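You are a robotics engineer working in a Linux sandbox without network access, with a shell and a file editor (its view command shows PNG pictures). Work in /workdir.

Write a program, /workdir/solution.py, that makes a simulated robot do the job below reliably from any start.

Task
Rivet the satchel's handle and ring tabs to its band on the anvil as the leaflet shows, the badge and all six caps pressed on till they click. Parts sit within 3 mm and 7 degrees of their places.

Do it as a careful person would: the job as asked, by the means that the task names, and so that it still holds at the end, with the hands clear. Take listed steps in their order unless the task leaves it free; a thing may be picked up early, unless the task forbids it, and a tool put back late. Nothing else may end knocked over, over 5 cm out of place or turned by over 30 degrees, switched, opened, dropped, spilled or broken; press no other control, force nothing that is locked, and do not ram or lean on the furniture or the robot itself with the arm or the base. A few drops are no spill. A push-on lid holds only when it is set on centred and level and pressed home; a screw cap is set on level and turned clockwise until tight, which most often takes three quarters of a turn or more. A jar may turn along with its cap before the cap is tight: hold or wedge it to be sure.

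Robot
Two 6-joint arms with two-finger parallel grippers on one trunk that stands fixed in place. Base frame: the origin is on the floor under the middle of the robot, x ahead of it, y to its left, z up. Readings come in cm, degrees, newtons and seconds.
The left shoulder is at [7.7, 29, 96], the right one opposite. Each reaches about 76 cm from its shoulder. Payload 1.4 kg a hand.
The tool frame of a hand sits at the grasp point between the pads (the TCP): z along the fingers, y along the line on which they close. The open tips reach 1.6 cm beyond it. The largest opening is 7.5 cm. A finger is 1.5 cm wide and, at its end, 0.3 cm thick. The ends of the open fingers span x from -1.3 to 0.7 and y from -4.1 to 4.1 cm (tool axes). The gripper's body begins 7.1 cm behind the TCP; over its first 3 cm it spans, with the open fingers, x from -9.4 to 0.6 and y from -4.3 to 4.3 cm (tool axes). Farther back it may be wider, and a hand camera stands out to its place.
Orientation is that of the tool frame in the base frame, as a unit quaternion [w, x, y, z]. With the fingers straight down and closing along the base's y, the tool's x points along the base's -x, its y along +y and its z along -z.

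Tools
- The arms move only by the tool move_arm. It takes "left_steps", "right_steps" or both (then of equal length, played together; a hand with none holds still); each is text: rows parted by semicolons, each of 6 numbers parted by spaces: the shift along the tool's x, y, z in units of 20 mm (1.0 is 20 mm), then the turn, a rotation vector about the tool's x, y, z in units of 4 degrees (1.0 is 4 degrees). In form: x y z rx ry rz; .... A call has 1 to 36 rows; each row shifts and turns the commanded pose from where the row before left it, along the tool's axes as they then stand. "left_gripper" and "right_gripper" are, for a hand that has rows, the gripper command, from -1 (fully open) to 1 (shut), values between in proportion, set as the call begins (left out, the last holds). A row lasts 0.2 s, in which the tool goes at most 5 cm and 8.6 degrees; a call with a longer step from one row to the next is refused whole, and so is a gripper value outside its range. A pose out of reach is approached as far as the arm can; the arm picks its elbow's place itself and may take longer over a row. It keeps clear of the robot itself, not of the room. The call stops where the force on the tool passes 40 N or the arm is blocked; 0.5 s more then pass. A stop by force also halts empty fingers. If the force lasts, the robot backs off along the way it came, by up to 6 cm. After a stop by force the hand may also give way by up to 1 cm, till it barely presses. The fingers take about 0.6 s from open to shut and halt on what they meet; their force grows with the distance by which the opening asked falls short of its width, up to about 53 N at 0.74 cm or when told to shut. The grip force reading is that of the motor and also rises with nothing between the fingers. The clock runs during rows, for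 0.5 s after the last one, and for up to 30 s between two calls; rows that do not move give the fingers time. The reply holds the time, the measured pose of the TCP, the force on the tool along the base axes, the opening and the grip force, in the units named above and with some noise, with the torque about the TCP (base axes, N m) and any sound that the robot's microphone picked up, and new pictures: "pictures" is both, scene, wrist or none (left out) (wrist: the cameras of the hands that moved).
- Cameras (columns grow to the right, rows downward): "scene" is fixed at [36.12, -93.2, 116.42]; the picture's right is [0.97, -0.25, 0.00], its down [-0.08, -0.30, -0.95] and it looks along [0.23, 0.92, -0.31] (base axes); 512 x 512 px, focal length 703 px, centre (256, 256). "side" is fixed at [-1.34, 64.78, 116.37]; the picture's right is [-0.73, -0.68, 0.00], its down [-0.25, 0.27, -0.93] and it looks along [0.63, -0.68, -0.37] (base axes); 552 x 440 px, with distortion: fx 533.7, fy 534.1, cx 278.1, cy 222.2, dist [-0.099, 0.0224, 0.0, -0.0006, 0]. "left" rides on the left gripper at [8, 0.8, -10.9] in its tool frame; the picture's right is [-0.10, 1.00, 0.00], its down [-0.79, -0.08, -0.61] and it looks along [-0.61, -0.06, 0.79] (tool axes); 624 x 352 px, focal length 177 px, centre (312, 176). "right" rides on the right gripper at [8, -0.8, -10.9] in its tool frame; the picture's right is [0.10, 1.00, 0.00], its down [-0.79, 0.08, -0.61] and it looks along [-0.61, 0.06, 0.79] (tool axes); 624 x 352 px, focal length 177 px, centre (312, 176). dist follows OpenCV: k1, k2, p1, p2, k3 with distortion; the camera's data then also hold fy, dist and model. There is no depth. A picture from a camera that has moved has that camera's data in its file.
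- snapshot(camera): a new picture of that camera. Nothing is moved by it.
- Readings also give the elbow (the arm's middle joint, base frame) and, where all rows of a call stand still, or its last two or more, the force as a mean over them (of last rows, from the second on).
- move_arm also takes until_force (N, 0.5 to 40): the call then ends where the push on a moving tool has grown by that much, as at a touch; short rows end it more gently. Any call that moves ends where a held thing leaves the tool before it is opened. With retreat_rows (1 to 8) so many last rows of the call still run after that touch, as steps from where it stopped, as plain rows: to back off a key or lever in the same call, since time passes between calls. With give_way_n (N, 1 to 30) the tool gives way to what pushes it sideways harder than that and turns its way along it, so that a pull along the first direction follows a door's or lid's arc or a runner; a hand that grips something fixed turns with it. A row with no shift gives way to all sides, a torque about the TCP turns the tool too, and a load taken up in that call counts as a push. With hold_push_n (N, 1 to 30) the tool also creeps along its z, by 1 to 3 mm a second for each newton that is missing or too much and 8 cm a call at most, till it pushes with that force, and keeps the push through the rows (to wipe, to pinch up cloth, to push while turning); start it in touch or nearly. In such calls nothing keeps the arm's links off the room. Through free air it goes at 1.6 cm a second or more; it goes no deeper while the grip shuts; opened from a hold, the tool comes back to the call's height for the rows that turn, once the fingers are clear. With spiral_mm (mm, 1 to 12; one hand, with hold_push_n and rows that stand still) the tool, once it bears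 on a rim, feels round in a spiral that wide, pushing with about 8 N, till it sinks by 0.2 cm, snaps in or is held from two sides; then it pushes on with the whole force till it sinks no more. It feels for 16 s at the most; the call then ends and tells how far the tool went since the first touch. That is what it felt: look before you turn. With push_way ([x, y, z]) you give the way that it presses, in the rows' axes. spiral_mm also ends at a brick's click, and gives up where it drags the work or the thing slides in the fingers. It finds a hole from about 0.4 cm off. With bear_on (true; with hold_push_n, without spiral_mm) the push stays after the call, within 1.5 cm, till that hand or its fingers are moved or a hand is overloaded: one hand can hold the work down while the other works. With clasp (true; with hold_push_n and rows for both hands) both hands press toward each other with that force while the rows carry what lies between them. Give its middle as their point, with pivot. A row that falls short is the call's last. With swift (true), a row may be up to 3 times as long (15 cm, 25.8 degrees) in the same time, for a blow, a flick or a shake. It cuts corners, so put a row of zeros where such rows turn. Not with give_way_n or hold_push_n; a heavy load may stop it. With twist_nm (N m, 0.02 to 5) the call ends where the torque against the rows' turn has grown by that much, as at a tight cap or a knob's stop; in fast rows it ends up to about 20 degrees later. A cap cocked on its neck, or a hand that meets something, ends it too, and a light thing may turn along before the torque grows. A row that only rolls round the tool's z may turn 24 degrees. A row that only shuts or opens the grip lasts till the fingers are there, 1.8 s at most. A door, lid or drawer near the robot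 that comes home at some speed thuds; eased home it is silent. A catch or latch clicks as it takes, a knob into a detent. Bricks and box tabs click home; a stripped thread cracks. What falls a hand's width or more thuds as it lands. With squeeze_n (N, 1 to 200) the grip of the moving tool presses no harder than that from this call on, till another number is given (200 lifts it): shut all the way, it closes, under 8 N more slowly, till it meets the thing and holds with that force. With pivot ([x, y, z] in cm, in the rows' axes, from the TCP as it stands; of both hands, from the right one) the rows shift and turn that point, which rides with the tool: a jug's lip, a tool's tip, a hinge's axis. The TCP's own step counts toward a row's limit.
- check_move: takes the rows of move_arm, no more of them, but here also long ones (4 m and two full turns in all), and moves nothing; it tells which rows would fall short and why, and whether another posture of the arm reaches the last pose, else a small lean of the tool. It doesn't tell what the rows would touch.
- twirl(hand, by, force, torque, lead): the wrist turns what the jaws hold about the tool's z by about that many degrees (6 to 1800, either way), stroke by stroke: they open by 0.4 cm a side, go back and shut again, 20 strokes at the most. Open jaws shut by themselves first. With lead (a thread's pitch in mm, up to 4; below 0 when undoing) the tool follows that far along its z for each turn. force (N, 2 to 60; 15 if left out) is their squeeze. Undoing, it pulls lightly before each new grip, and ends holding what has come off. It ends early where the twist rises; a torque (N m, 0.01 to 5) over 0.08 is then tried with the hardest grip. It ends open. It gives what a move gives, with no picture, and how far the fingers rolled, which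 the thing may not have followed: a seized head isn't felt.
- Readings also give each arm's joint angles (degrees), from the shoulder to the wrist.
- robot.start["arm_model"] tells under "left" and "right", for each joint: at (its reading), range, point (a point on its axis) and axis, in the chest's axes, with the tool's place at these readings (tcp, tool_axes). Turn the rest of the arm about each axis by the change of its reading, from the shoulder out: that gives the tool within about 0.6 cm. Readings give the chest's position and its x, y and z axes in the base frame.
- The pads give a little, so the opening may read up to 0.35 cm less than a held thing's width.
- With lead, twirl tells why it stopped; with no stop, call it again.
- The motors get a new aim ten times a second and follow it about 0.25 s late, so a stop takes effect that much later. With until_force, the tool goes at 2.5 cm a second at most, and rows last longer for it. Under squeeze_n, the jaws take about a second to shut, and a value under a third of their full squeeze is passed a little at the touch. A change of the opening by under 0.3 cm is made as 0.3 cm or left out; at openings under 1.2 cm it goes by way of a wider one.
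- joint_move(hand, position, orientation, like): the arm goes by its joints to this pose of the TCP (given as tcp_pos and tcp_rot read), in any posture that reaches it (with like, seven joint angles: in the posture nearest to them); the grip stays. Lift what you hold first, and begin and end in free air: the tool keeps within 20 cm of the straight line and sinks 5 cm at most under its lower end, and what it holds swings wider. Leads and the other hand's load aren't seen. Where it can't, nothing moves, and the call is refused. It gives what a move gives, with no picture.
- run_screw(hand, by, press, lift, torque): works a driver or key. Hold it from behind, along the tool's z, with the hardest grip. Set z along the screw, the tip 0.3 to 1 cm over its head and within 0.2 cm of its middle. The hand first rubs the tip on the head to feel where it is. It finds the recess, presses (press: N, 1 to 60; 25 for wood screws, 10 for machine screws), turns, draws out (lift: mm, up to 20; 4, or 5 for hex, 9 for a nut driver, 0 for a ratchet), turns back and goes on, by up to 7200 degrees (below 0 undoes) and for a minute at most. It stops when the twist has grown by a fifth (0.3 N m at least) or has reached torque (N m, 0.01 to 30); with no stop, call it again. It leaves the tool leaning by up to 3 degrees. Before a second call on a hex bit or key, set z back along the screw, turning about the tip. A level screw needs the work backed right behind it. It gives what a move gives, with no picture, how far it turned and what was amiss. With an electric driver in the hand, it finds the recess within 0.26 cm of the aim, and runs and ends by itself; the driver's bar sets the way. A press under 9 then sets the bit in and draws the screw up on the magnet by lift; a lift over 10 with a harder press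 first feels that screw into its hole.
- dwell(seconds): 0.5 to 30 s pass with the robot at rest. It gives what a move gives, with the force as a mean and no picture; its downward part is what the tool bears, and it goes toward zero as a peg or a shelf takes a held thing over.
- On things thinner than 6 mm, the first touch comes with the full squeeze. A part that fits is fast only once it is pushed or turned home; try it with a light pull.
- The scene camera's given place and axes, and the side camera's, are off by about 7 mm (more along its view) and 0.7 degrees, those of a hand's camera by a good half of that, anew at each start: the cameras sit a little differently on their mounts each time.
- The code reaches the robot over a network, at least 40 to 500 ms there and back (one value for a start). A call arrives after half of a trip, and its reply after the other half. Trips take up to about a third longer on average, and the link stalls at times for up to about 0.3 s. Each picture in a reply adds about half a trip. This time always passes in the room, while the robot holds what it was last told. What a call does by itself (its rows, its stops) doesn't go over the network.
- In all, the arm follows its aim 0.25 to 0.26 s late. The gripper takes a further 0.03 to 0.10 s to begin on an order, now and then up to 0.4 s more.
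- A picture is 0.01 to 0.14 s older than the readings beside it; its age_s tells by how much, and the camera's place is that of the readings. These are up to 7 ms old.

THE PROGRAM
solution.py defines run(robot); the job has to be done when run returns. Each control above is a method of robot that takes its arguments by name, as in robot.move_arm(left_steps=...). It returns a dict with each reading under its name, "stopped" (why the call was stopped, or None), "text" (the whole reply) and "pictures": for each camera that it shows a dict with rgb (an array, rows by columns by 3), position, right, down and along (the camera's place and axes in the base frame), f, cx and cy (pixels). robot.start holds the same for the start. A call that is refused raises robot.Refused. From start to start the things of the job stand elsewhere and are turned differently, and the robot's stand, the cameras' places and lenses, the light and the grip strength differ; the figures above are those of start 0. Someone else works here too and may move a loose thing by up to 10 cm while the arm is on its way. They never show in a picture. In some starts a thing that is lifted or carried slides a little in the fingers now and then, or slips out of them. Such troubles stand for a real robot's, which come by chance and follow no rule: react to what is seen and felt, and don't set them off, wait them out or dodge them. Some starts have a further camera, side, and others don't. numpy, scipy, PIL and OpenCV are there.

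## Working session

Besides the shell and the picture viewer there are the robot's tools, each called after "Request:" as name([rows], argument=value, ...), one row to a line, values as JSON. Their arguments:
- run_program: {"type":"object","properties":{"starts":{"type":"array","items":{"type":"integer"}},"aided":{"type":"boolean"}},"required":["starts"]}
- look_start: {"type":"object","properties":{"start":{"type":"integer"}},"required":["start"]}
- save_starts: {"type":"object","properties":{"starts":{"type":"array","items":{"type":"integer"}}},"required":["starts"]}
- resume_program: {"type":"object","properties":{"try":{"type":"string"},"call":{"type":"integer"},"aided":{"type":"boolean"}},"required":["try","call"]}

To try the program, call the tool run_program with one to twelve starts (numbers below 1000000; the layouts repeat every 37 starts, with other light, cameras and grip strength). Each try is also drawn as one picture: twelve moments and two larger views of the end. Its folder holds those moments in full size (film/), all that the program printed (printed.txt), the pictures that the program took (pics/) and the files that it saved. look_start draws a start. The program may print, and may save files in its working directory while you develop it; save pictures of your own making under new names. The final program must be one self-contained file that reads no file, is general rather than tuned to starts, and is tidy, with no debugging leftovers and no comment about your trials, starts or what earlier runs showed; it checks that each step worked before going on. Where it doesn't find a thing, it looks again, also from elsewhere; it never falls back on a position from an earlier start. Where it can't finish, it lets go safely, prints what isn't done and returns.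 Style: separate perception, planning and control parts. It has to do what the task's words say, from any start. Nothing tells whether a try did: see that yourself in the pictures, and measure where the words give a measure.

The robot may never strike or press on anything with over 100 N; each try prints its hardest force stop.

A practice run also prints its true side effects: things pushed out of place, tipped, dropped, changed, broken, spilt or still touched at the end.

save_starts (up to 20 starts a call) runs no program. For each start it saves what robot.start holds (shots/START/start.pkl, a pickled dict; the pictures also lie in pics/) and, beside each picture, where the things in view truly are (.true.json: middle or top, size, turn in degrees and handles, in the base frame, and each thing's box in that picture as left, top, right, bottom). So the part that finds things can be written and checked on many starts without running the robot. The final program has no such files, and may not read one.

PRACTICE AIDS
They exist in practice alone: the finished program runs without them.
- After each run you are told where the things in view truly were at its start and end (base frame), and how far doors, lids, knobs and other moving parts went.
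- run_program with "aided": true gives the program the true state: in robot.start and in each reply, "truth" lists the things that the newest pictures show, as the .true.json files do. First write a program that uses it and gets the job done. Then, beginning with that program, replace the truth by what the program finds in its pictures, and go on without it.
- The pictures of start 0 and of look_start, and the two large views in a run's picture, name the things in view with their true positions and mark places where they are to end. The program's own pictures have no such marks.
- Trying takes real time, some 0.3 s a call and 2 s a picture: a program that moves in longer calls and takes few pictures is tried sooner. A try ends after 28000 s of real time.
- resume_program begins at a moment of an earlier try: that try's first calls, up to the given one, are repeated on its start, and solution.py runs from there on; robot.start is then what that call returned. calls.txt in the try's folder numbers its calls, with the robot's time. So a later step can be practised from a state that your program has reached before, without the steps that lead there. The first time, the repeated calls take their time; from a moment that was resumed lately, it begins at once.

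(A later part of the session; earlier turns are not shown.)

```bash
cd /workdir && ls -la && wc -l src/*.py dev/*.py && cat mk.sh && cat src/10_geometry.py src/20_camera.py
```

```text
total 160
drwxr-xr-x 10 agent agent   4096 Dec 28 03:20 .
drwxr-xr-x 22 root  root    4096 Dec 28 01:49 ..
drwxr-xr-x  2 agent agent   4096 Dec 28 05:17 __pycache__
drwxr-xr-x  2 agent agent   4096 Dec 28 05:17 dev
-rwxr-xr-x  1 agent agent    148 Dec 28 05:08 mk.sh
drwxr-xr-x  2 agent agent   4096 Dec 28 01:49 pics
drwxr-xr-x 54 agent agent   4096 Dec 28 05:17 runs
drwxr-xr-x 39 agent agent   4096 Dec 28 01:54 shots
-rw-r--r--  1 agent agent 107067 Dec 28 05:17 solution.py
drwxr-xr-x  2 agent agent   4096 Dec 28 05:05 src
drwxr-xr-x  3 agent agent   4096 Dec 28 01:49 start0
drwxr-xr-x  4 agent agent   4096 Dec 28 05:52 tmp
   162 src/10_geometry.py
   330 src/20_camera.py
   176 src/21_shapes.py
    63 src/22_parts.py
   275 src/23_find.py
    18 src/24_scene.py
    57 src/25_scene.py
   109 src/26_survey.py
   291 src/30_plan.py
   170 src/40_arm.py
   250 src/50_hands.py
   255 src/60_job.py
    57 dev/base.py
    80 dev/cal.py
    48 dev/closeups.py
    24 dev/dbg.py
    40 dev/dims.py
    19 dev/explore.py
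    50 dev/harness.py
    21 dev/kin.py
    12 dev/lint.py
    15 dev/mont.py
    68 dev/off.py
   159 dev/old_job.py
    68 dev/old_parts.py
    46 dev/rect.py
    94 dev/sfm.py
     3 dev/sub.py
    11 dev/survey1.py
    16 dev/util.py
    28 dev/x1.py
     7 dev/x2.py
    14 dev/x3.py
    21 dev/x4.py
     9 dev/x5.py
    16 dev/x6.py
    72 dev/xlib.py
  3154 total
#!/bin/sh
cd /workdir; cat src/*.py dev/harness.py dev/dbg.py "$@" > solution.py; python3 -m py_compile solution.py
python3 dev/lint.py solution.py
"""Rivets a satchel's handle and ring tabs to its band on the anvil.

The file has four parts: geometry, perception, planning and control; the job at the end ties
them together. Lengths are in cm, angles in degrees, and poses are 4 x 4 matrices.
"""
import functools
import heapq
import itertools

import cv2
import numpy as np
from scipy.spatial import ConvexHull
from scipy.spatial.transform import Rotation


class Trouble(Exception):
    """A step did not work, but may when it is tried again."""


# =============================================================================================
# Geometry
# =============================================================================================

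X, Y, Z = np.eye(3)


def norm(v):
    return np.linalg.norm(v, axis=-1)


def dot(a, b):
    return np.sum(a * b, -1)


def unit(v):
    return v / np.maximum(norm(v), 1e-12)[..., None]


def wrap(angle, period=360.0):
    return (angle + period / 2) % period - period / 2


def heading(v):
    return np.degrees(np.arctan2(v[1], v[0]))


def angle_between(a, b):
    return np.degrees(np.arctan2(norm(np.cross(a, b)), np.dot(a, b)))


def pose(place=(0, 0, 0), turn=(0, 0, 0)):
    """The pose with this origin and this rotation vector."""
    matrix = np.eye(4)
    matrix[:3, :3] = cv2.Rodrigues(np.radians(np.asarray(turn, float)))[0]
    matrix[:3, 3] = place
    return matrix


def frame(place, x, y, z):
    matrix = np.eye(4)
    matrix[:3] = np.column_stack([x, y, z, place])
    return matrix


def inverse(matrix):
    result = np.eye(4)
    result[:3, :3] = matrix[:3, :3].T
    result[:3, 3] = -matrix[:3, 3] @ matrix[:3, :3]
    return result


def apply(matrix, points):
    return np.asarray(points) @ matrix[:3, :3].T + matrix[:3, 3]


def turn_of(matrix):
    return Rotation.from_matrix(matrix[..., :3, :3]).as_rotvec(degrees=True)


def tilt_of(matrix):
    return angle_between(matrix[:3, 2], Z)


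def shifted(matrix, shift):
    return pose(shift) @ matrix


def nudged(matrix, twist):
    """The pose shifted by twist[:3] and turned about its own origin by twist[3:], in outer axes."""
    result = pose(turn=twist[3:]) @ matrix
    result[:3, 3] = matrix[:3, 3] + twist[:3]
    return result


def twist_between(start, end):
    """The twist that nudges start to end."""
    return np.r_[end[:3, 3] - start[:3, 3], turn_of(end @ inverse(start))]


def pointing(place, yaw, tilt=0.0, lean=0.0):
    """A tool pose with the fingers down, tilted towards the heading yaw and leaning sideways."""
    return (pose(place, yaw * Z) @ pose(turn=(180 - tilt) * Y) @ pose(turn=lean * X))


class Kinematics:
    """The joints of one arm, as its readings describe them."""

    LIMITS = np.array([[-148, 173], [-88, 118], [14, 175], [-88, 88], [2, 178], [-118, 118]])
    SHOULDER, UPPER_ARM, FOREARM, WRIST, FLANGE = 2.0, 26.4, (24.5, 6.0), 7.4, (4.4, 16.63)

    def __init__(self, hand, chest):
        self.sign = 1 if hand == "right" else -1
        self.base = np.asarray(chest) + [6.0, -30.0 * self.sign, 0]

    def chain(self, joints):
        """The tool's pose, and each joint's axis and a point on it."""
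        links = [((0, 0, 0), self.sign * Z, 0), (self.SHOULDER * X, Y, 0),
                 (self.UPPER_ARM * Z, Y, 90), ((self.FOREARM[0], 0, self.FOREARM[1]), Y, 90),
                 (-self.WRIST * Z, -self.sign * X, 90), ((0, 0, 0), -self.sign * Z, 0)]
        link, axes, points = pose(self.base), [], []
        for (offset, axis, zero), angle in zip(links, joints):
            link = link @ pose(offset, axis * (angle - zero))
            axes.append(link[:3, :3] @ axis)
            points.append(link[:3, 3])
        tool = link @ pose((-self.FLANGE[0], 0, -self.FLANGE[1]), 180 * Y)
        return tool, np.array(axes), np.array(points)

    def tool(self, joints):
        return self.chain(joints)[0]

    def joints(self, tool):
        """The joint angles for one or many tool poses; with the arm stretched out if too far."""
        x, _, z, place = np.moveaxis(tool[..., :3, :], -1, 0)
        wrist = place - self.FLANGE[0] * x - self.FLANGE[1] * z - self.base
        swing = np.arctan2(wrist[..., 1], wrist[..., 0])
        out = np.stack([np.cos(swing), np.sin(swing), 0 * swing], -1)
        pitch = np.arctan2(dot(z, out), z[..., 2]) % (2 * np.pi)
        lean = np.arcsin(np.clip(z[..., 1] * out[..., 0] - z[..., 0] * out[..., 1], -1, 1))
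        back = np.cos(pitch)[..., None] * out - np.sin(pitch)[..., None] * Z
        roll = np.arctan2(dot(np.cross(back, x), z), dot(back, x))
        u = dot(wrist, out) - self.SHOULDER - self.WRIST * np.sin(pitch)
        v = wrist[..., 2] - self.WRIST * np.cos(pitch)
        a, b = self.UPPER_ARM, np.hypot(*self.FOREARM)
        bend = np.arccos(np.clip((u * u + v * v - a * a - b * b) / (2 * a * b), -1, 1))
        lift = np.arctan2(u, v) - np.arctan2(b * np.sin(bend), a + b * np.cos(bend))
        elbow = bend + np.arctan2(self.FOREARM[1], self.FOREARM[0])
        return np.degrees(np.stack([self.sign * swing, lift, elbow, pitch - lift - elbow,
                                    np.pi / 2 - self.sign * lean, self.sign * roll], -1))

    def margins(self, joints):
        """How far each joint is from its limits."""
        return np.minimum(joints - self.LIMITS[:, 0], self.LIMITS[:, 1] - joints)

    def loads(self, joints):
        """The torque of the arm's own weight on each joint, in N m."""
        tool, axes, points = self.chain(joints)
        masses = np.array([0, 1.2, 1.0, 0.45, 0.4, 0.7])
        centres = np.array([points[0], points[1:3].mean(0), points[2:4].mean(0), points[3],
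                            points[4], points[4] + 7 * tool[:3, 2]])
        beyond = np.triu(np.ones((6, 6))) * masses
        levers = beyond @ centres - beyond.sum(1)[:, None] * points
        return 0.0981 * (axes[:, 1] * levers[:, 0] - axes[:, 0] * levers[:, 1])


# =============================================================================================
# Perception
# =============================================================================================

TABLE = 74.0
FINGER_END = 1.6


class Eye:
    """The camera of one hand, and what is known of how its true pose differs from the read one.

    The differences are joint offsets, the joints' sag under the arm's weight, the camera's seat
    on its mount, and a shift of the whole arm.
    """

    SPREAD = np.r_[0.4, 0.8, 0.7, 2, 1.5, 2.5, 0.04, 0.07, 0.3, 0.5, [0.08] * 3, [0.2] * 3, 1, 0.4, 0.4]
    SAG = np.array([0.06, 0.08, 0.3, 0.7])  # degrees per N m

    def __init__(self, hand, start):
        self.hand = hand
        self.kinematics = Kinematics(hand, start["chest position"])
        self.read_mount = inverse(read_tool(start, hand)) @ read_camera(start["pictures"][hand])
        self.grip = inverse(self.read_mount)  # the pose of the fingers in the camera's axes
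        self.errors = np.zeros(len(self.SPREAD))
        self.lash = np.zeros(6)  # how far the joints trail their motors at present
        self.white = None

    def bend(self, joints):
        """How far the true joint angles are from the read ones."""
        sag = (self.SAG + self.errors[6:10]) * self.kinematics.loads(joints)[1:5]
        return self.errors[:6] + np.r_[0, sag, 0]

    def seat(self):
        return inverse(self.grip) @ pose(self.errors[10:13], self.errors[13:16])

    def camera(self, joints, slack=0):
        """The true camera pose, and how it is nudged by each joint and by each of the errors."""
        tool, axes, points = self.kinematics.chain(joints + self.bend(joints) + slack)
        camera = tool @ self.seat()
        by_joint = np.c_[np.radians(np.cross(axes, camera[:3, 3] - points)), axes].T
        by_sag = by_joint[:, 1:5] * self.kinematics.loads(joints)[1:5]
        by_errors = np.c_[by_joint, by_sag, np.kron(np.eye(2), camera[:3, :3]), np.eye(6, 3)]
        return shifted(camera, self.errors[16:]), by_joint, by_errors

    def fingers(self, joints):
        """The true pose of the fingers at these joint readings."""
        tool = self.kinematics.tool(joints + self.bend(joints))
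        return shifted(tool @ self.seat() @ self.grip, self.errors[16:])

    def joints_for(self, fingers):
        """The joint readings at which the fingers truly have this pose."""
        tool = shifted(fingers, -self.errors[16:]) @ inverse(self.seat() @ self.grip)
        true = self.kinematics.joints(tool)
        return true - self.bend(true - self.errors[:6])


def read_tool(reply, hand):
    turn = Rotation.from_quat(np.roll(reply[hand + "_tcp_rot"], -1))
    return pose(reply[hand + "_tcp_pos"], turn.as_rotvec(degrees=True))


def read_camera(picture):
    axes = np.column_stack([picture["right"], picture["down"], picture["along"]])
    return pose(picture["position"], turn_of(axes))


def hull(points):
    return cv2.convexHull(np.asarray(points, np.float32), returnPoints=False)[:, 0]


def fill(mask, outline, value=1):
    corners = np.round(np.clip(outline, -2000, 2000) * 16).astype(np.int32)
    cv2.fillConvexPoly(mask, corners[hull(outline)], value, shift=4)


def finger_solids(opening):
    """The two fingers in the tool frame, each as a stack of convex pieces."""
    # height above the tip, x of the slanted edge, y of the inner and of the outer face
    sections = [(0, -0.52, 0.0, 0.27), (2.64, -2.77, 0.07, 0.75), (5, -5.03, 0.27, 1.74),
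                (5.8, -9.4, 0.3, 2.1), (8.7, -9.4, 0.3, 2.5)]
    return [np.array([(x, side * (opening / 2 + y), FINGER_END - height)
                      for height, edge, *faces in pair for x in (edge, 0.7) for y in faces])
            for pair in zip(sections, sections[1:]) for side in (-1, 1)]


class View:
    """One picture of a hand camera, white-balanced on the table."""

    SLACK = np.array([0.07, 0.04, 0.06, 0.06, 0.07, 0.07])  # how far the joints may be from the model

    def __init__(self, eye, reply):
        picture = reply["pictures"][eye.hand]
        self.eye = eye
        self.focal = picture["f"]
        self.centre = np.array([picture["cx"], picture["cy"]]) - 0.5
        self.opening = reply[eye.hand + "_grip_width"]
        self.joints = eye.kinematics.joints(read_camera(picture) @ inverse(eye.read_mount)) + eye.lash
        self.slack = np.zeros(6)
        self.update()
        self.raw, self.channels = picture["rgb"], {}
        self.clear = self.beside_gripper()
        self.white = self.table_colour()

    def update(self):
        self.camera, self.by_slack, self.by_errors = self.eye.camera(self.joints, self.slack)

    @property
    def fingers(self):
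        return self.camera @ self.eye.grip

    def pixels(self, seen):
        """The pixels of points given in the camera's axes."""
        return seen[..., :2] / np.maximum(seen[..., 2:], 0.5) * self.focal + self.centre

    def project(self, points):
        return self.pixels(apply(inverse(self.camera), points))

    def rays(self, pixels):
        flat = (np.asarray(pixels) - self.centre) / self.focal
        return np.concatenate([flat, np.ones_like(flat[..., :1])], -1) @ self.camera[:3, :3].T

    def on_level(self, pixels, level):
        """The points at this height that the pixels show."""
        rays = self.rays(pixels)
        depth = (level - self.camera[2, 3]) / np.minimum(rays[..., 2:], -1e-3)
        return self.camera[:3, 3] + rays * depth

    def scale(self, points):
        """Pixels per cm at these points."""
        return self.focal / np.maximum((points - self.camera[:3, 3]) @ self.camera[:3, 2], 0.5)

    def beside_gripper(self, margin=2):
        mask = np.zeros(self.raw.shape[:2], np.uint8)
        body = np.array(list(itertools.product((-9.4, 0.7), (-4.6, 4.6), (-6.8, -10.0))))
        for solid in finger_solids(self.opening) + [body]:
            fill(mask, self.pixels(apply(self.eye.grip, solid)))
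        return 1 - cv2.dilate(mask, np.ones((2 * margin + 1,) * 2, np.uint8))

    def table_colour(self):
        """The commonest greyish colour where the table should be."""
        rows, columns = np.nonzero(self.clear[::4, ::4])
        spots = self.on_level(np.c_[columns, rows] * 4.0, TABLE)
        colours = self.raw[rows * 4, columns * 4].astype(np.float32) + 1
        tint = np.log(colours[:, 2] / colours[:, 0])
        keep = ((abs(spots[:, 0] - 45) < 22) & (abs(spots[:, 1] - 5) < 35) & (abs(tint - 0.12) < 0.2)
                & (colours[:, 1] > 55))
        if keep.sum() < 50:
            return np.full(3, 130, np.float32) if self.eye.white is None else self.eye.white
        self.eye.white = np.median(colours[keep], 0)
        return self.eye.white

    def channel(self, name):
        """The picture as "rgb", "grey", "red", "gold" or "brass"; the table is 1 or 0. Gold tells
        the metal from leather best, and brass puts its outline most truly."""
        if name not in self.channels:
            image = self.raw.astype(np.float32) / self.white
            red, green, blue = image.transpose(2, 0, 1)
            if name == "grey":
                image = (red + green + blue) / 3
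            elif name == "red":
                image = (red - green) / (red + green + 0.15)
            elif name == "gold":
                image = 2 * ((green - blue) / (green + blue + 0.15) - 1.2 * self.channel("red"))
            elif name == "brass":
                image = (1.5 * green - 0.5 * red - blue) / (self.channel("grey") + 0.25)
            self.channels[name] = image
        return self.channels[name]

    def shows(self, points):
        return sample(self.clear, self.project(points), cv2.INTER_NEAREST) > 0


def sample(image, pixels, method=cv2.INTER_LINEAR):
    """The image's values at pixels of any array shape; zero outside it."""
    flat = np.asarray(pixels, np.float32).reshape(-1, 2)
    padded = np.resize(flat, (len(flat) // 512 + 1, 512, 2)) if len(flat) else np.zeros((1, 1, 2), np.float32)
    values = cv2.remap(image, padded, None, method).reshape(-1, *image.shape[2:])
    return values[:len(flat)].reshape(np.shape(pixels)[:-1] + image.shape[2:])


class Body:
    """A rigid thing: its shape, its pose, and how far that may be from a first guess."""

    def __init__(self, shape, guess, spread=(0,) * 6):
        self.shape = shape
        self.pose = guess.copy()
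        self.holder = None  # the eye of the hand that holds it; the pose is then in the tool frame
        self.examined = False
        self.expect(spread)

    def expect(self, spread):
        self.guess, self.spread = self.pose.copy(), np.maximum(spread, 1e-4)

    @property
    def place(self):
        return self.pose[:3, 3]


class Sighting:
    """Where points of a body were found in a view, each measured along one picture direction;
    the noise of those that were not found is infinite."""

    def __init__(self, view, body, points, directions, pixels, noise):
        self.view, self.body, self.points, self.directions = view, body, points, directions
        self.offsets = np.sum(directions * pixels, 1)
        self.noise = np.broadcast_to(noise, len(points))

    def linearise(self):
        """The misfit in pixels and its slopes by nudges of the camera and of the body."""
        view, body = self.view, self.body
        outer = view.fingers if body.holder is view.eye else np.eye(4)
        world = apply(outer @ body.pose, self.points)
        seen = apply(inverse(view.camera), world)
        misfit = np.sum(self.directions * view.pixels(seen), 1) - self.offsets
        depth = np.maximum(seen[:, 2:], 0.5)
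        along = -np.sum(self.directions * seen[:, :2], 1, keepdims=True) / depth
        slope = (np.c_[self.directions, along] * view.focal / depth) @ view.camera[:3, :3].T
        by_camera = -np.c_[slope, np.radians(np.cross(world - view.camera[:3, 3], slope))]
        slope = slope @ outer[:3, :3]
        by_body = np.c_[slope, np.radians(np.cross(self.points @ body.pose[:3, :3].T, slope))]
        return misfit, by_camera * (body.holder is not view.eye), by_body

    def hits(self):
        """Which of the points were found where the body's pose puts them."""
        return np.isfinite(self.noise) & (abs(self.linearise()[0]) < 1)


def adjust(sightings, bodies=(), views=(), eyes=(), tolerance=1.0, rounds=2):
    """Moves the given bodies, views and eyes to fit the sightings; returns the covariances."""
    slots, size = {}, 0
    for item in (*bodies, *views, *eyes):
        width = len(Eye.SPREAD) if item in eyes else 6
        slots[item], size = np.arange(size, size + width), size + width
    for _ in range(rounds):
        weights = np.concatenate([b.spread for b in bodies] + [View.SLACK] * len(views)
                                 + [Eye.SPREAD] * len(eyes)) ** -2.0
        gradient = weights * np.concatenate([twist_between(b.guess, b.pose) for b in bodies]
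                                            + [v.slack for v in views] + [e.errors for e in eyes])
        normal = np.diag(weights)
        for sighting in sightings:
            view = sighting.view
            misfit, by_camera, by_body = sighting.linearise()
            blocks = [(slots[item], slope) for item, slope in (
                (sighting.body, by_body), (view, by_camera @ view.by_slack),
                (view.eye, by_camera @ view.by_errors)) if item in slots]
            if blocks:
                index, slope = np.concatenate([b[0] for b in blocks]), np.hstack([b[1] for b in blocks])
                weight = sighting.noise ** -2.0 / (1 + (misfit / tolerance) ** 2)
                normal[np.ix_(index, index)] += slope.T @ (slope * weight[:, None])
                gradient[index] += slope.T @ (weight * misfit)
        covariance = np.linalg.inv(normal)
        step = -covariance @ gradient
        for body in bodies:
            body.pose = nudged(body.pose, step[slots[body]])
        for eye in eyes:
            eye.errors = eye.errors + step[slots[eye]]
        for view in views:
            view.slack = view.slack + step[slots[view]]
            view.update()
    return {item: covariance[np.ix_(slot, slot)] for item, slot in slots.items()}


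def gold_spots(view):
    """The middles of the gold patches that are about as big as a post or a cap."""
    gold = cv2.GaussianBlur(view.channel("gold"), (0, 0), 0.9)
    count, labels, boxes, _ = cv2.connectedComponentsWithStats((gold > 0.14).astype(np.uint8))
    spots = []
    for label in range(1, count):
        left, top, width, height, area = boxes[label]
        if area < 5 or max(width, height) > 60 or min(left, top) < 2:
            continue
        window = np.s_[top - 2:top + height + 2, left - 2:left + width + 2]
        if view.clear[window].shape != (height + 4, width + 4) or not view.clear[window].all():
            continue
        patch = gold[window] * (labels[window] == label)
        weight = np.clip(patch / patch.max() * 2.5 - 0.5, 0, 1)
        rows, columns = np.indices(weight.shape)
        pixel = np.array([np.sum(weight * columns), np.sum(weight * rows)]) / weight.sum()
        pixel += [left - 2, top - 2]
        place = view.on_level(pixel, TABLE + 0.5)
        area = weight.sum() / view.scale(place) ** 2 / norm(view.rays(pixel))
        if patch.max() > 0.2 and 0.35 < area < 2.0 and 12 < place[0] < 82 and abs(place[1]) < 60:
            spots.append(pixel)
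    return np.reshape(spots, (-1, 2))


def match_patterns(seen, known, reach):
    """Pairs points of two plane patterns that differ by a small shift, turn and scale."""
    seen, known = seen[:, 0] + 1j * seen[:, 1], known[:, 0] + 1j * known[:, 1]
    best, pairs = 0, []
    for a, b in zip(*np.nonzero(abs(seen[:, None] - known) < reach)):
        for scale, turn in itertools.product((0.92, 1, 1.08), np.radians(np.linspace(-1.2, 1.2, 7) * reach)):
            gaps = abs(((seen - seen[a]) * scale * np.exp(1j * turn) + known[b])[:, None] - known)
            score = np.exp(-(gaps.min(1) / 1.2) ** 2).sum()
            if score > best:
                best = score
                pairs = [(i, j) for i, j in enumerate(gaps.argmin(1))
                         if gaps[i, j] < 1.5 and gaps[:, j].argmin() == i]
    return pairs if len(pairs) >= 3 else []


def calibrate_on_spots(views):
    """Finds the eyes' errors from how the small gold parts line up between views."""
    def sight(view, body, pixel):
        return Sighting(view, body, np.zeros((2, 3)), np.eye(2), np.array([pixel] * 2), 0.5)

    marks, sightings, done = [], [], []
    for view in views:
        view.update()
        pixels = gold_spots(view)
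        known = sum(other.eye is view.eye for other in done)
        done.append(view)
        eyes = list({other.eye: 0 for other in done})
        pairs = []
        if marks and len(pixels):
            pairs = match_patterns(view.on_level(pixels, TABLE + 0.5), np.array([m.place for m in marks]),
                                   8.0 if known < 2 else 3.0)
        if pairs:
            adjust(sightings + [sight(view, marks[j], pixels[i]) for i, j in pairs], marks, done, eyes, 4.0, 4)
        for pixel in pixels:
            gaps = [norm(view.project(mark.place) - pixel) for mark in marks]
            if not gaps or min(gaps) > 3 + 0.4 * view.scale(view.on_level(pixel, TABLE)):
                marks.append(Body(None, pose(view.on_level(pixel, TABLE + 0.45)), (5, 5, 0.3, 0, 0, 0)))
                gaps.append(0)
            sightings.append(sight(view, marks[np.argmin(gaps)], pixel))
        adjust(sightings, marks, done, eyes, 1.0, 2)
    adjust(sightings, marks, done, eyes, 0.7, 4)
    return marks, sightings
```

```bash
cd /workdir && cat src/21_shapes.py src/22_parts.py
```

```text
LIGHT, DARK, GOLD, RED, ANY = ("grey", 1), ("grey", -1), ("brass", 1), ("red", 1), ("rgb", 0)


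class Piece:
    """A convex piece of a shape. Its look names a channel and whether it is high (1), low (-1)
    or just different (0) inside the outline; a piece with no look only hides things."""

    def __init__(self, corners, look=None, solid=True):
        self.corners, self.look = np.array(corners, float), look
        self.planes = np.unique(ConvexHull(self.corners).equations.round(6), axis=0) if solid else None

    def crossed(self, origin, points, margin):
        """How far along each sight line (1 is at the point) it enters the piece; inf if never."""
        gap = -(self.planes[:, :3] @ origin + self.planes[:, 3] - margin)
        rate = (points - origin) @ self.planes[:, :3].T
        share = gap / np.where(abs(rate) < 1e-9, 1e-9, rate)
        enter = np.where(rate <= -1e-9, share, 0).max(1)
        return np.where(enter < np.where(rate > -1e-9, share, np.inf).min(1), enter, np.inf)


def prism(outline, *levels):
    return np.vstack([np.c_[outline, np.full(len(outline), level)] for level in levels])


def circle(radius, x=0.0, y=0.0, count=16):
    angles = np.arange(count) * 2 * np.pi / count
    return np.c_[np.cos(angles), np.sin(angles)] * radius + [x, y]


def rectangle(half_length, half_width, corner=0.0):
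    signs = np.array([(1, 1), (-1, 1), (-1, -1), (1, -1)])
    centres = signs * [half_length - corner, half_width - corner]
    return np.vstack([circle(corner, *centre, count=16 if corner else 1) for centre in centres])


def turned(*profile):
    """The corners of a round piece, from (radius, height) pairs."""
    return np.vstack([prism(circle(radius), level) for radius, level in profile])


def outer_frame(view, body):
    return view.fingers @ body.pose if body.holder is view.eye else body.pose


def hidden(view, points, blockers, margin=0.0):
    """Which of the points lie behind one of the bodies."""
    result, origin = np.zeros(len(points), bool), view.camera[:3, 3]
    for blocker in blockers:
        if blocker.holder in (None, view.eye):
            inward = inverse(outer_frame(view, blocker))
            start, ends = apply(inward, origin), apply(inward, points)
            miss = norm(np.cross(unit(ends - start), blocker.shape.middle - start))
            if miss.min() < blocker.shape.radius + margin:
                for piece in blocker.shape.solids:
                    result |= piece.crossed(start, ends, margin) < 1
    return result


def outline_samples(view, body, blockers=(), spacing=2.0):
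    """Yields each look with the visible points of its outlines, their pixels and outward normals."""
    placed = outer_frame(view, body)
    to_camera = inverse(view.camera) @ placed
    origin = inverse(to_camera)[:3, 3]
    margin = 1.0 / view.scale(placed[:3, 3])
    blockers = [blocker for blocker in blockers if blocker is not body]
    for piece in body.shape.pieces:
        seen = apply(to_camera, piece.corners)
        if piece.look is None or seen[:, 2].min() < 1.5:
            continue
        order = hull(view.pixels(seen))
        corners, seen = piece.corners[order], seen[order]
        sides = np.roll(view.pixels(seen), -1, 0) - view.pixels(seen)
        lengths = np.maximum(norm(sides), 1e-6)
        count = int(np.clip(lengths.sum() / spacing, 10, 700))
        run = (np.arange(count) + 0.5) / count * lengths.sum()
        side = np.searchsorted(np.cumsum(lengths), run)
        after = (side + 1) % len(corners)
        share = 1 - (np.cumsum(lengths)[side] - run) / lengths[side]
        share = share * seen[side, 2] / (share * seen[side, 2] + (1 - share) * seen[after, 2])
        points = corners[side] + share[:, None] * (corners[after] - corners[side])
        normals = unit(sides[side])[:, ::-1] * [1, -1]
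        pixels = view.pixels(apply(to_camera, points))
        keep = np.all([sample(view.clear, pixels + step * normals, cv2.INTER_NEAREST) for step in (-2, 2)], 0)
        if piece.look == GOLD and norm(placed[:3, 3] - view.fingers[:3, 3]) < 6:
            hand = Body(gripper(round(view.opening, 1), False), view.fingers)
            beside = (pixels + step * normals for step in (-0.5, 1.8))
            depths = apply(to_camera, points)[:, 2:] + 0.3
            keep = ~np.any([hidden(view, view.camera[:3, 3] + view.rays(spots) * depths, [hand], 0.03)
                            for spots in beside], 0)
        for other in body.shape.solids:
            if other is not piece and keep.any():
                if other.look == piece.look and piece.planes is not None:
                    keep &= np.isinf(other.crossed(origin, points, 0.5 * margin))
                else:
                    keep &= other.crossed(origin, points, -0.02) > 0.995
        if keep.any():
            nearer = points + 0.4 * unit(origin - points)
            keep &= ~hidden(view, apply(placed, nearer), blockers, min(margin, 0.12))
        if keep.any():
            yield piece.look, points[keep], pixels[keep], normals[keep]


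def contrast(look, inside, outside):
    """How strongly pairs of samples of a channel show an outline with this look."""
    sign = look[1]
    return np.maximum(sign * (inside - outside), 0) if sign else norm(inside - outside) / np.sqrt(3)


def trace(view, body, reach=2.0, blockers=(), noise=0.6):
    """Finds the body's outlines within about reach pixels of where its pose puts them."""
    steps = np.arange(-np.ceil(reach + 2.5), np.ceil(reach + 2.5) + 0.1, 0.5)
    found = [(np.zeros((0, 3)), np.zeros((0, 2)), np.zeros((0, 2)), np.zeros(0))]
    for look, points, pixels, normals in outline_samples(view, body, blockers):
        spots = pixels[:, None] + steps[:, None] * normals[:, None]
        sideways = normals[:, None, ::-1] * [0.7, -0.7]
        profile = sum(sample(view.channel(look[0]), spots + k * sideways) for k in (-1, 0, 1)) / 3
        change = contrast(look, profile[:, :-3], profile[:, 3:])
        offsets = (steps[:-3] + steps[3:]) / 2
        peak = np.argmax(change * np.exp(-0.5 * (offsets / reach) ** 2) * (abs(offsets) <= reach + 0.5), 1)
        near = abs(offsets - offsets[peak, None]) <= 1.6
        strength = np.max(change * near, 1) + 1e-6
        weight = np.maximum(change - 0.5 * strength[:, None], 0) * near + 1e-9
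        shift = weight @ offsets / weight.sum(1)
        found.append((points, normals, pixels + shift[:, None] * normals,
                      np.where(strength > 0.04, noise * np.hypot(1, 0.08 / strength), np.inf)))
    return Sighting(view, body, *map(np.concatenate, zip(*found)))


def match_of(sightings):
    """The share of the outlines that was found where the body's pose puts them."""
    return sum(sighting.hits().sum() for sighting in sightings) / max(sum(len(s.points) for s in sightings), 8)


def edge_points(corners, spacing=0.3):
    """Points along the edges of a convex piece."""
    solid = ConvexHull(corners)
    points = [corners[solid.vertices]]
    for face, (triangle, neighbours) in enumerate(zip(solid.simplices, solid.neighbors)):
        for opposite, other in enumerate(neighbours):
            if face < other and solid.equations[face, :3] @ solid.equations[other, :3] < 0.999:
                start, end = corners[np.delete(triangle, opposite)]
                points.append(np.linspace(start, end, int(norm(end - start) / spacing) + 2)[1:-1])
    points = np.vstack(points)
    return points[np.unique((points / (0.7 * spacing)).round(), axis=0, return_index=True)[1]]


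class Shape:
    """The convex pieces of a kind of thing, in its own frame."""

    def __init__(self, name, pieces):
        self.name, self.pieces = name, pieces
        self.solids = [piece for piece in pieces if piece.planes is not None]
        self.corners = np.vstack([piece.corners for piece in pieces])
        self.middle = (self.corners.min(0) + self.corners.max(0)) / 2
        self.radius = norm(self.corners - self.middle).max()
        self.edges = np.vstack([edge_points(piece.corners) for piece in self.solids])

    def distance(self, points):
        """Roughly how far the nearest of the points is from the shape; below zero inside it."""
        points = points[np.all((points > self.corners.min(0) - 1.5) & (points < self.corners.max(0) + 1.5), 1)]
        return min((points @ piece.planes[:, :3].T + piece.planes[:, 3]).max(1).min(initial=1.5)
                   for piece in self.solids)


def holes(places, radius, level, look):
    return [Piece(prism(circle(radius, x), level), look, solid=False) for x in places]


def tube(path, radii, look):
    """A bent tube along a path in the x-z plane."""
    normals = unit(np.gradient(path, axis=0, edge_order=2)) @ [[0, 0, 1], [-1, 0, 0]]
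    rings = [(x, 0, z) + circle(radius, count=12) @ [Y, normal]
             for (x, z), normal, radius in zip(path, normals, radii)]
    return [Piece(np.vstack(pair), look) for pair in zip(rings, rings[1:])]


# The things of the job, each with its origin in the middle of its underside.
POST_PLACES = np.array([-12.1, -9.6, -7.5, 7.5, 9.6, 12.1])  # along the anvil
ANVIL_PLATE, ANVIL_TOP, BLOCK_TOP, RACK_TOP, STAND_TOP = 0.8, 2.6, 1.2, 2.0, 1.4
DIMPLE_DEPTH, POST_HEAD, POST_LENGTH, PIN_LENGTH = 0.2, 0.15, 1.55, 0.3
STRIP_THICKNESS, BAND_THICKNESS, FOOT_THICKNESS = 0.15, 0.3, 0.35
RING = 1.58  # from a tab's hole, which is its origin, to its ring

ANVIL = Shape("anvil", [
    Piece(prism(rectangle(14.87, 3.19, 0.1), 0, 0.6), DARK),
    Piece(prism(rectangle(14.09, 1.12), 0.6, 2.5)),
    Piece(prism(rectangle(14.09, 1.12, 0.15), 2.5), LIGHT, solid=False),
    *(Piece(prism(circle(0.36, x, y), 0.9), LIGHT, solid=False) for x in (-13.6, 13.6) for y in (-2.2, 2.2))])
BLOCK = Shape("rivet block", [Piece(prism(rectangle(6, 8, 0.2), 0, BLOCK_TOP), RED)])
RACK = Shape("rack", [
    Piece(prism(rectangle(8.9, 6.5), 0, 0.55), RED),
    *(Piece(prism(rectangle(0.45, 6.2) + (x, 0), 0.55, RACK_TOP), ANY) for x in (-5.55, 5.55))])
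STAND = Shape("badge stand", [
    Piece(prism(rectangle(2.41, 1.81), 0, 0.37), RED), Piece(prism(rectangle(0.6, 0.5), 0.37, STAND_TOP))])
STRIP = Shape("strip", [
    Piece(prism(rectangle(13.4, 1.39, 0.6), 0, STRIP_THICKNESS), ANY),
    *holes(POST_PLACES, 0.285, STRIP_THICKNESS, ANY)])
BAND = Shape("band", [
    Piece(prism(rectangle(14.2, 2.03, 1.05), 0, BAND_THICKNESS), RED),
    *holes(POST_PLACES, 0.28, BAND_THICKNESS, DARK), *holes((-1.1, 1.1), 0.2, BAND_THICKNESS, DARK)])
BADGE = Shape("badge", [
    Piece(np.vstack([prism(circle(1, count=24) * (1.98, 0.89), 0, 0.38), prism(circle(1, count=24) * (1.7, 0.7), 0.55)])),
    Piece(prism(circle(1, count=4) * (1.33, 0.525), 0.56), DARK, solid=False),
    *(Piece(prism(circle(0.12, x, count=6), -PIN_LENGTH, 0)) for x in (-1.1, 1.1))])
POST = Shape("post", [
    Piece(turned((0.53, 0), (0.53, POST_HEAD)), GOLD),
    Piece(turned((0.18, 0.05), (0.18, 1.36), (0.11, POST_LENGTH)), GOLD)])
CAP = Shape("cap", [Piece(turned((0.57, 0), (0.57, 0.65), (0.48, 0.8), (0.3, 0.89), (0.05, 0.93)), GOLD)])
ROUND = (POST, CAP)


def handle_pieces():
    run = np.linspace(-1, 1, 15)
    swell = np.cos(run * np.pi / 2)
    path = np.c_[6.26 * run + 0.49 * np.sin(run * np.pi), 4.46 * swell]
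    feet = [Piece(prism(rectangle(2.49, 1.17, 0.6) + (x, 0), 0, FOOT_THICKNESS), DARK) for x in (-8.09, 8.09)]
    return [*feet, *holes(POST_PLACES[1:5], 0.28, FOOT_THICKNESS, ANY), *tube(path, 0.475 + 0.385 * swell, DARK)]


def tab_pieces():
    bow = np.radians(np.linspace(0, 180, 9))
    path = np.vstack([(1.33, 0.41), np.c_[1.33 * np.cos(bow), 1.53 + 1.3 * np.sin(bow)], (-1.33, 0.41)])
    ring = [Piece(apply(pose(RING * X, 90 * Z), piece.corners), GOLD) for piece in tube(path, [0.17] * 11, GOLD)]
    roll = Piece(apply(pose((RING, 0, 0.43), 90 * X), prism(circle(0.43), -1, 1)), DARK)
    plate = Piece(prism(rectangle(1.26, 1.0, 0.4) + (0.34, 0), 0, FOOT_THICKNESS), DARK)
    return [plate, *holes([0], 0.28, FOOT_THICKNESS, ANY), roll, *ring]


HANDLE, TAB = Shape("handle", handle_pieces()), Shape("ring tab", tab_pieces())


@functools.cache
def gripper(opening, with_camera=True):
    """The gripper in the tool frame."""
    body = list(itertools.product((-9.4, 1.0), (-4.6, 4.6), (-7.1, -16)))
    camera = list(itertools.product((7.6, 10.0), (-2.0, 2.0), (-10.4, -13.6)))
    return Shape("gripper", [Piece(corners) for corners in finger_solids(opening) + [body] + [camera] * with_camera])
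```

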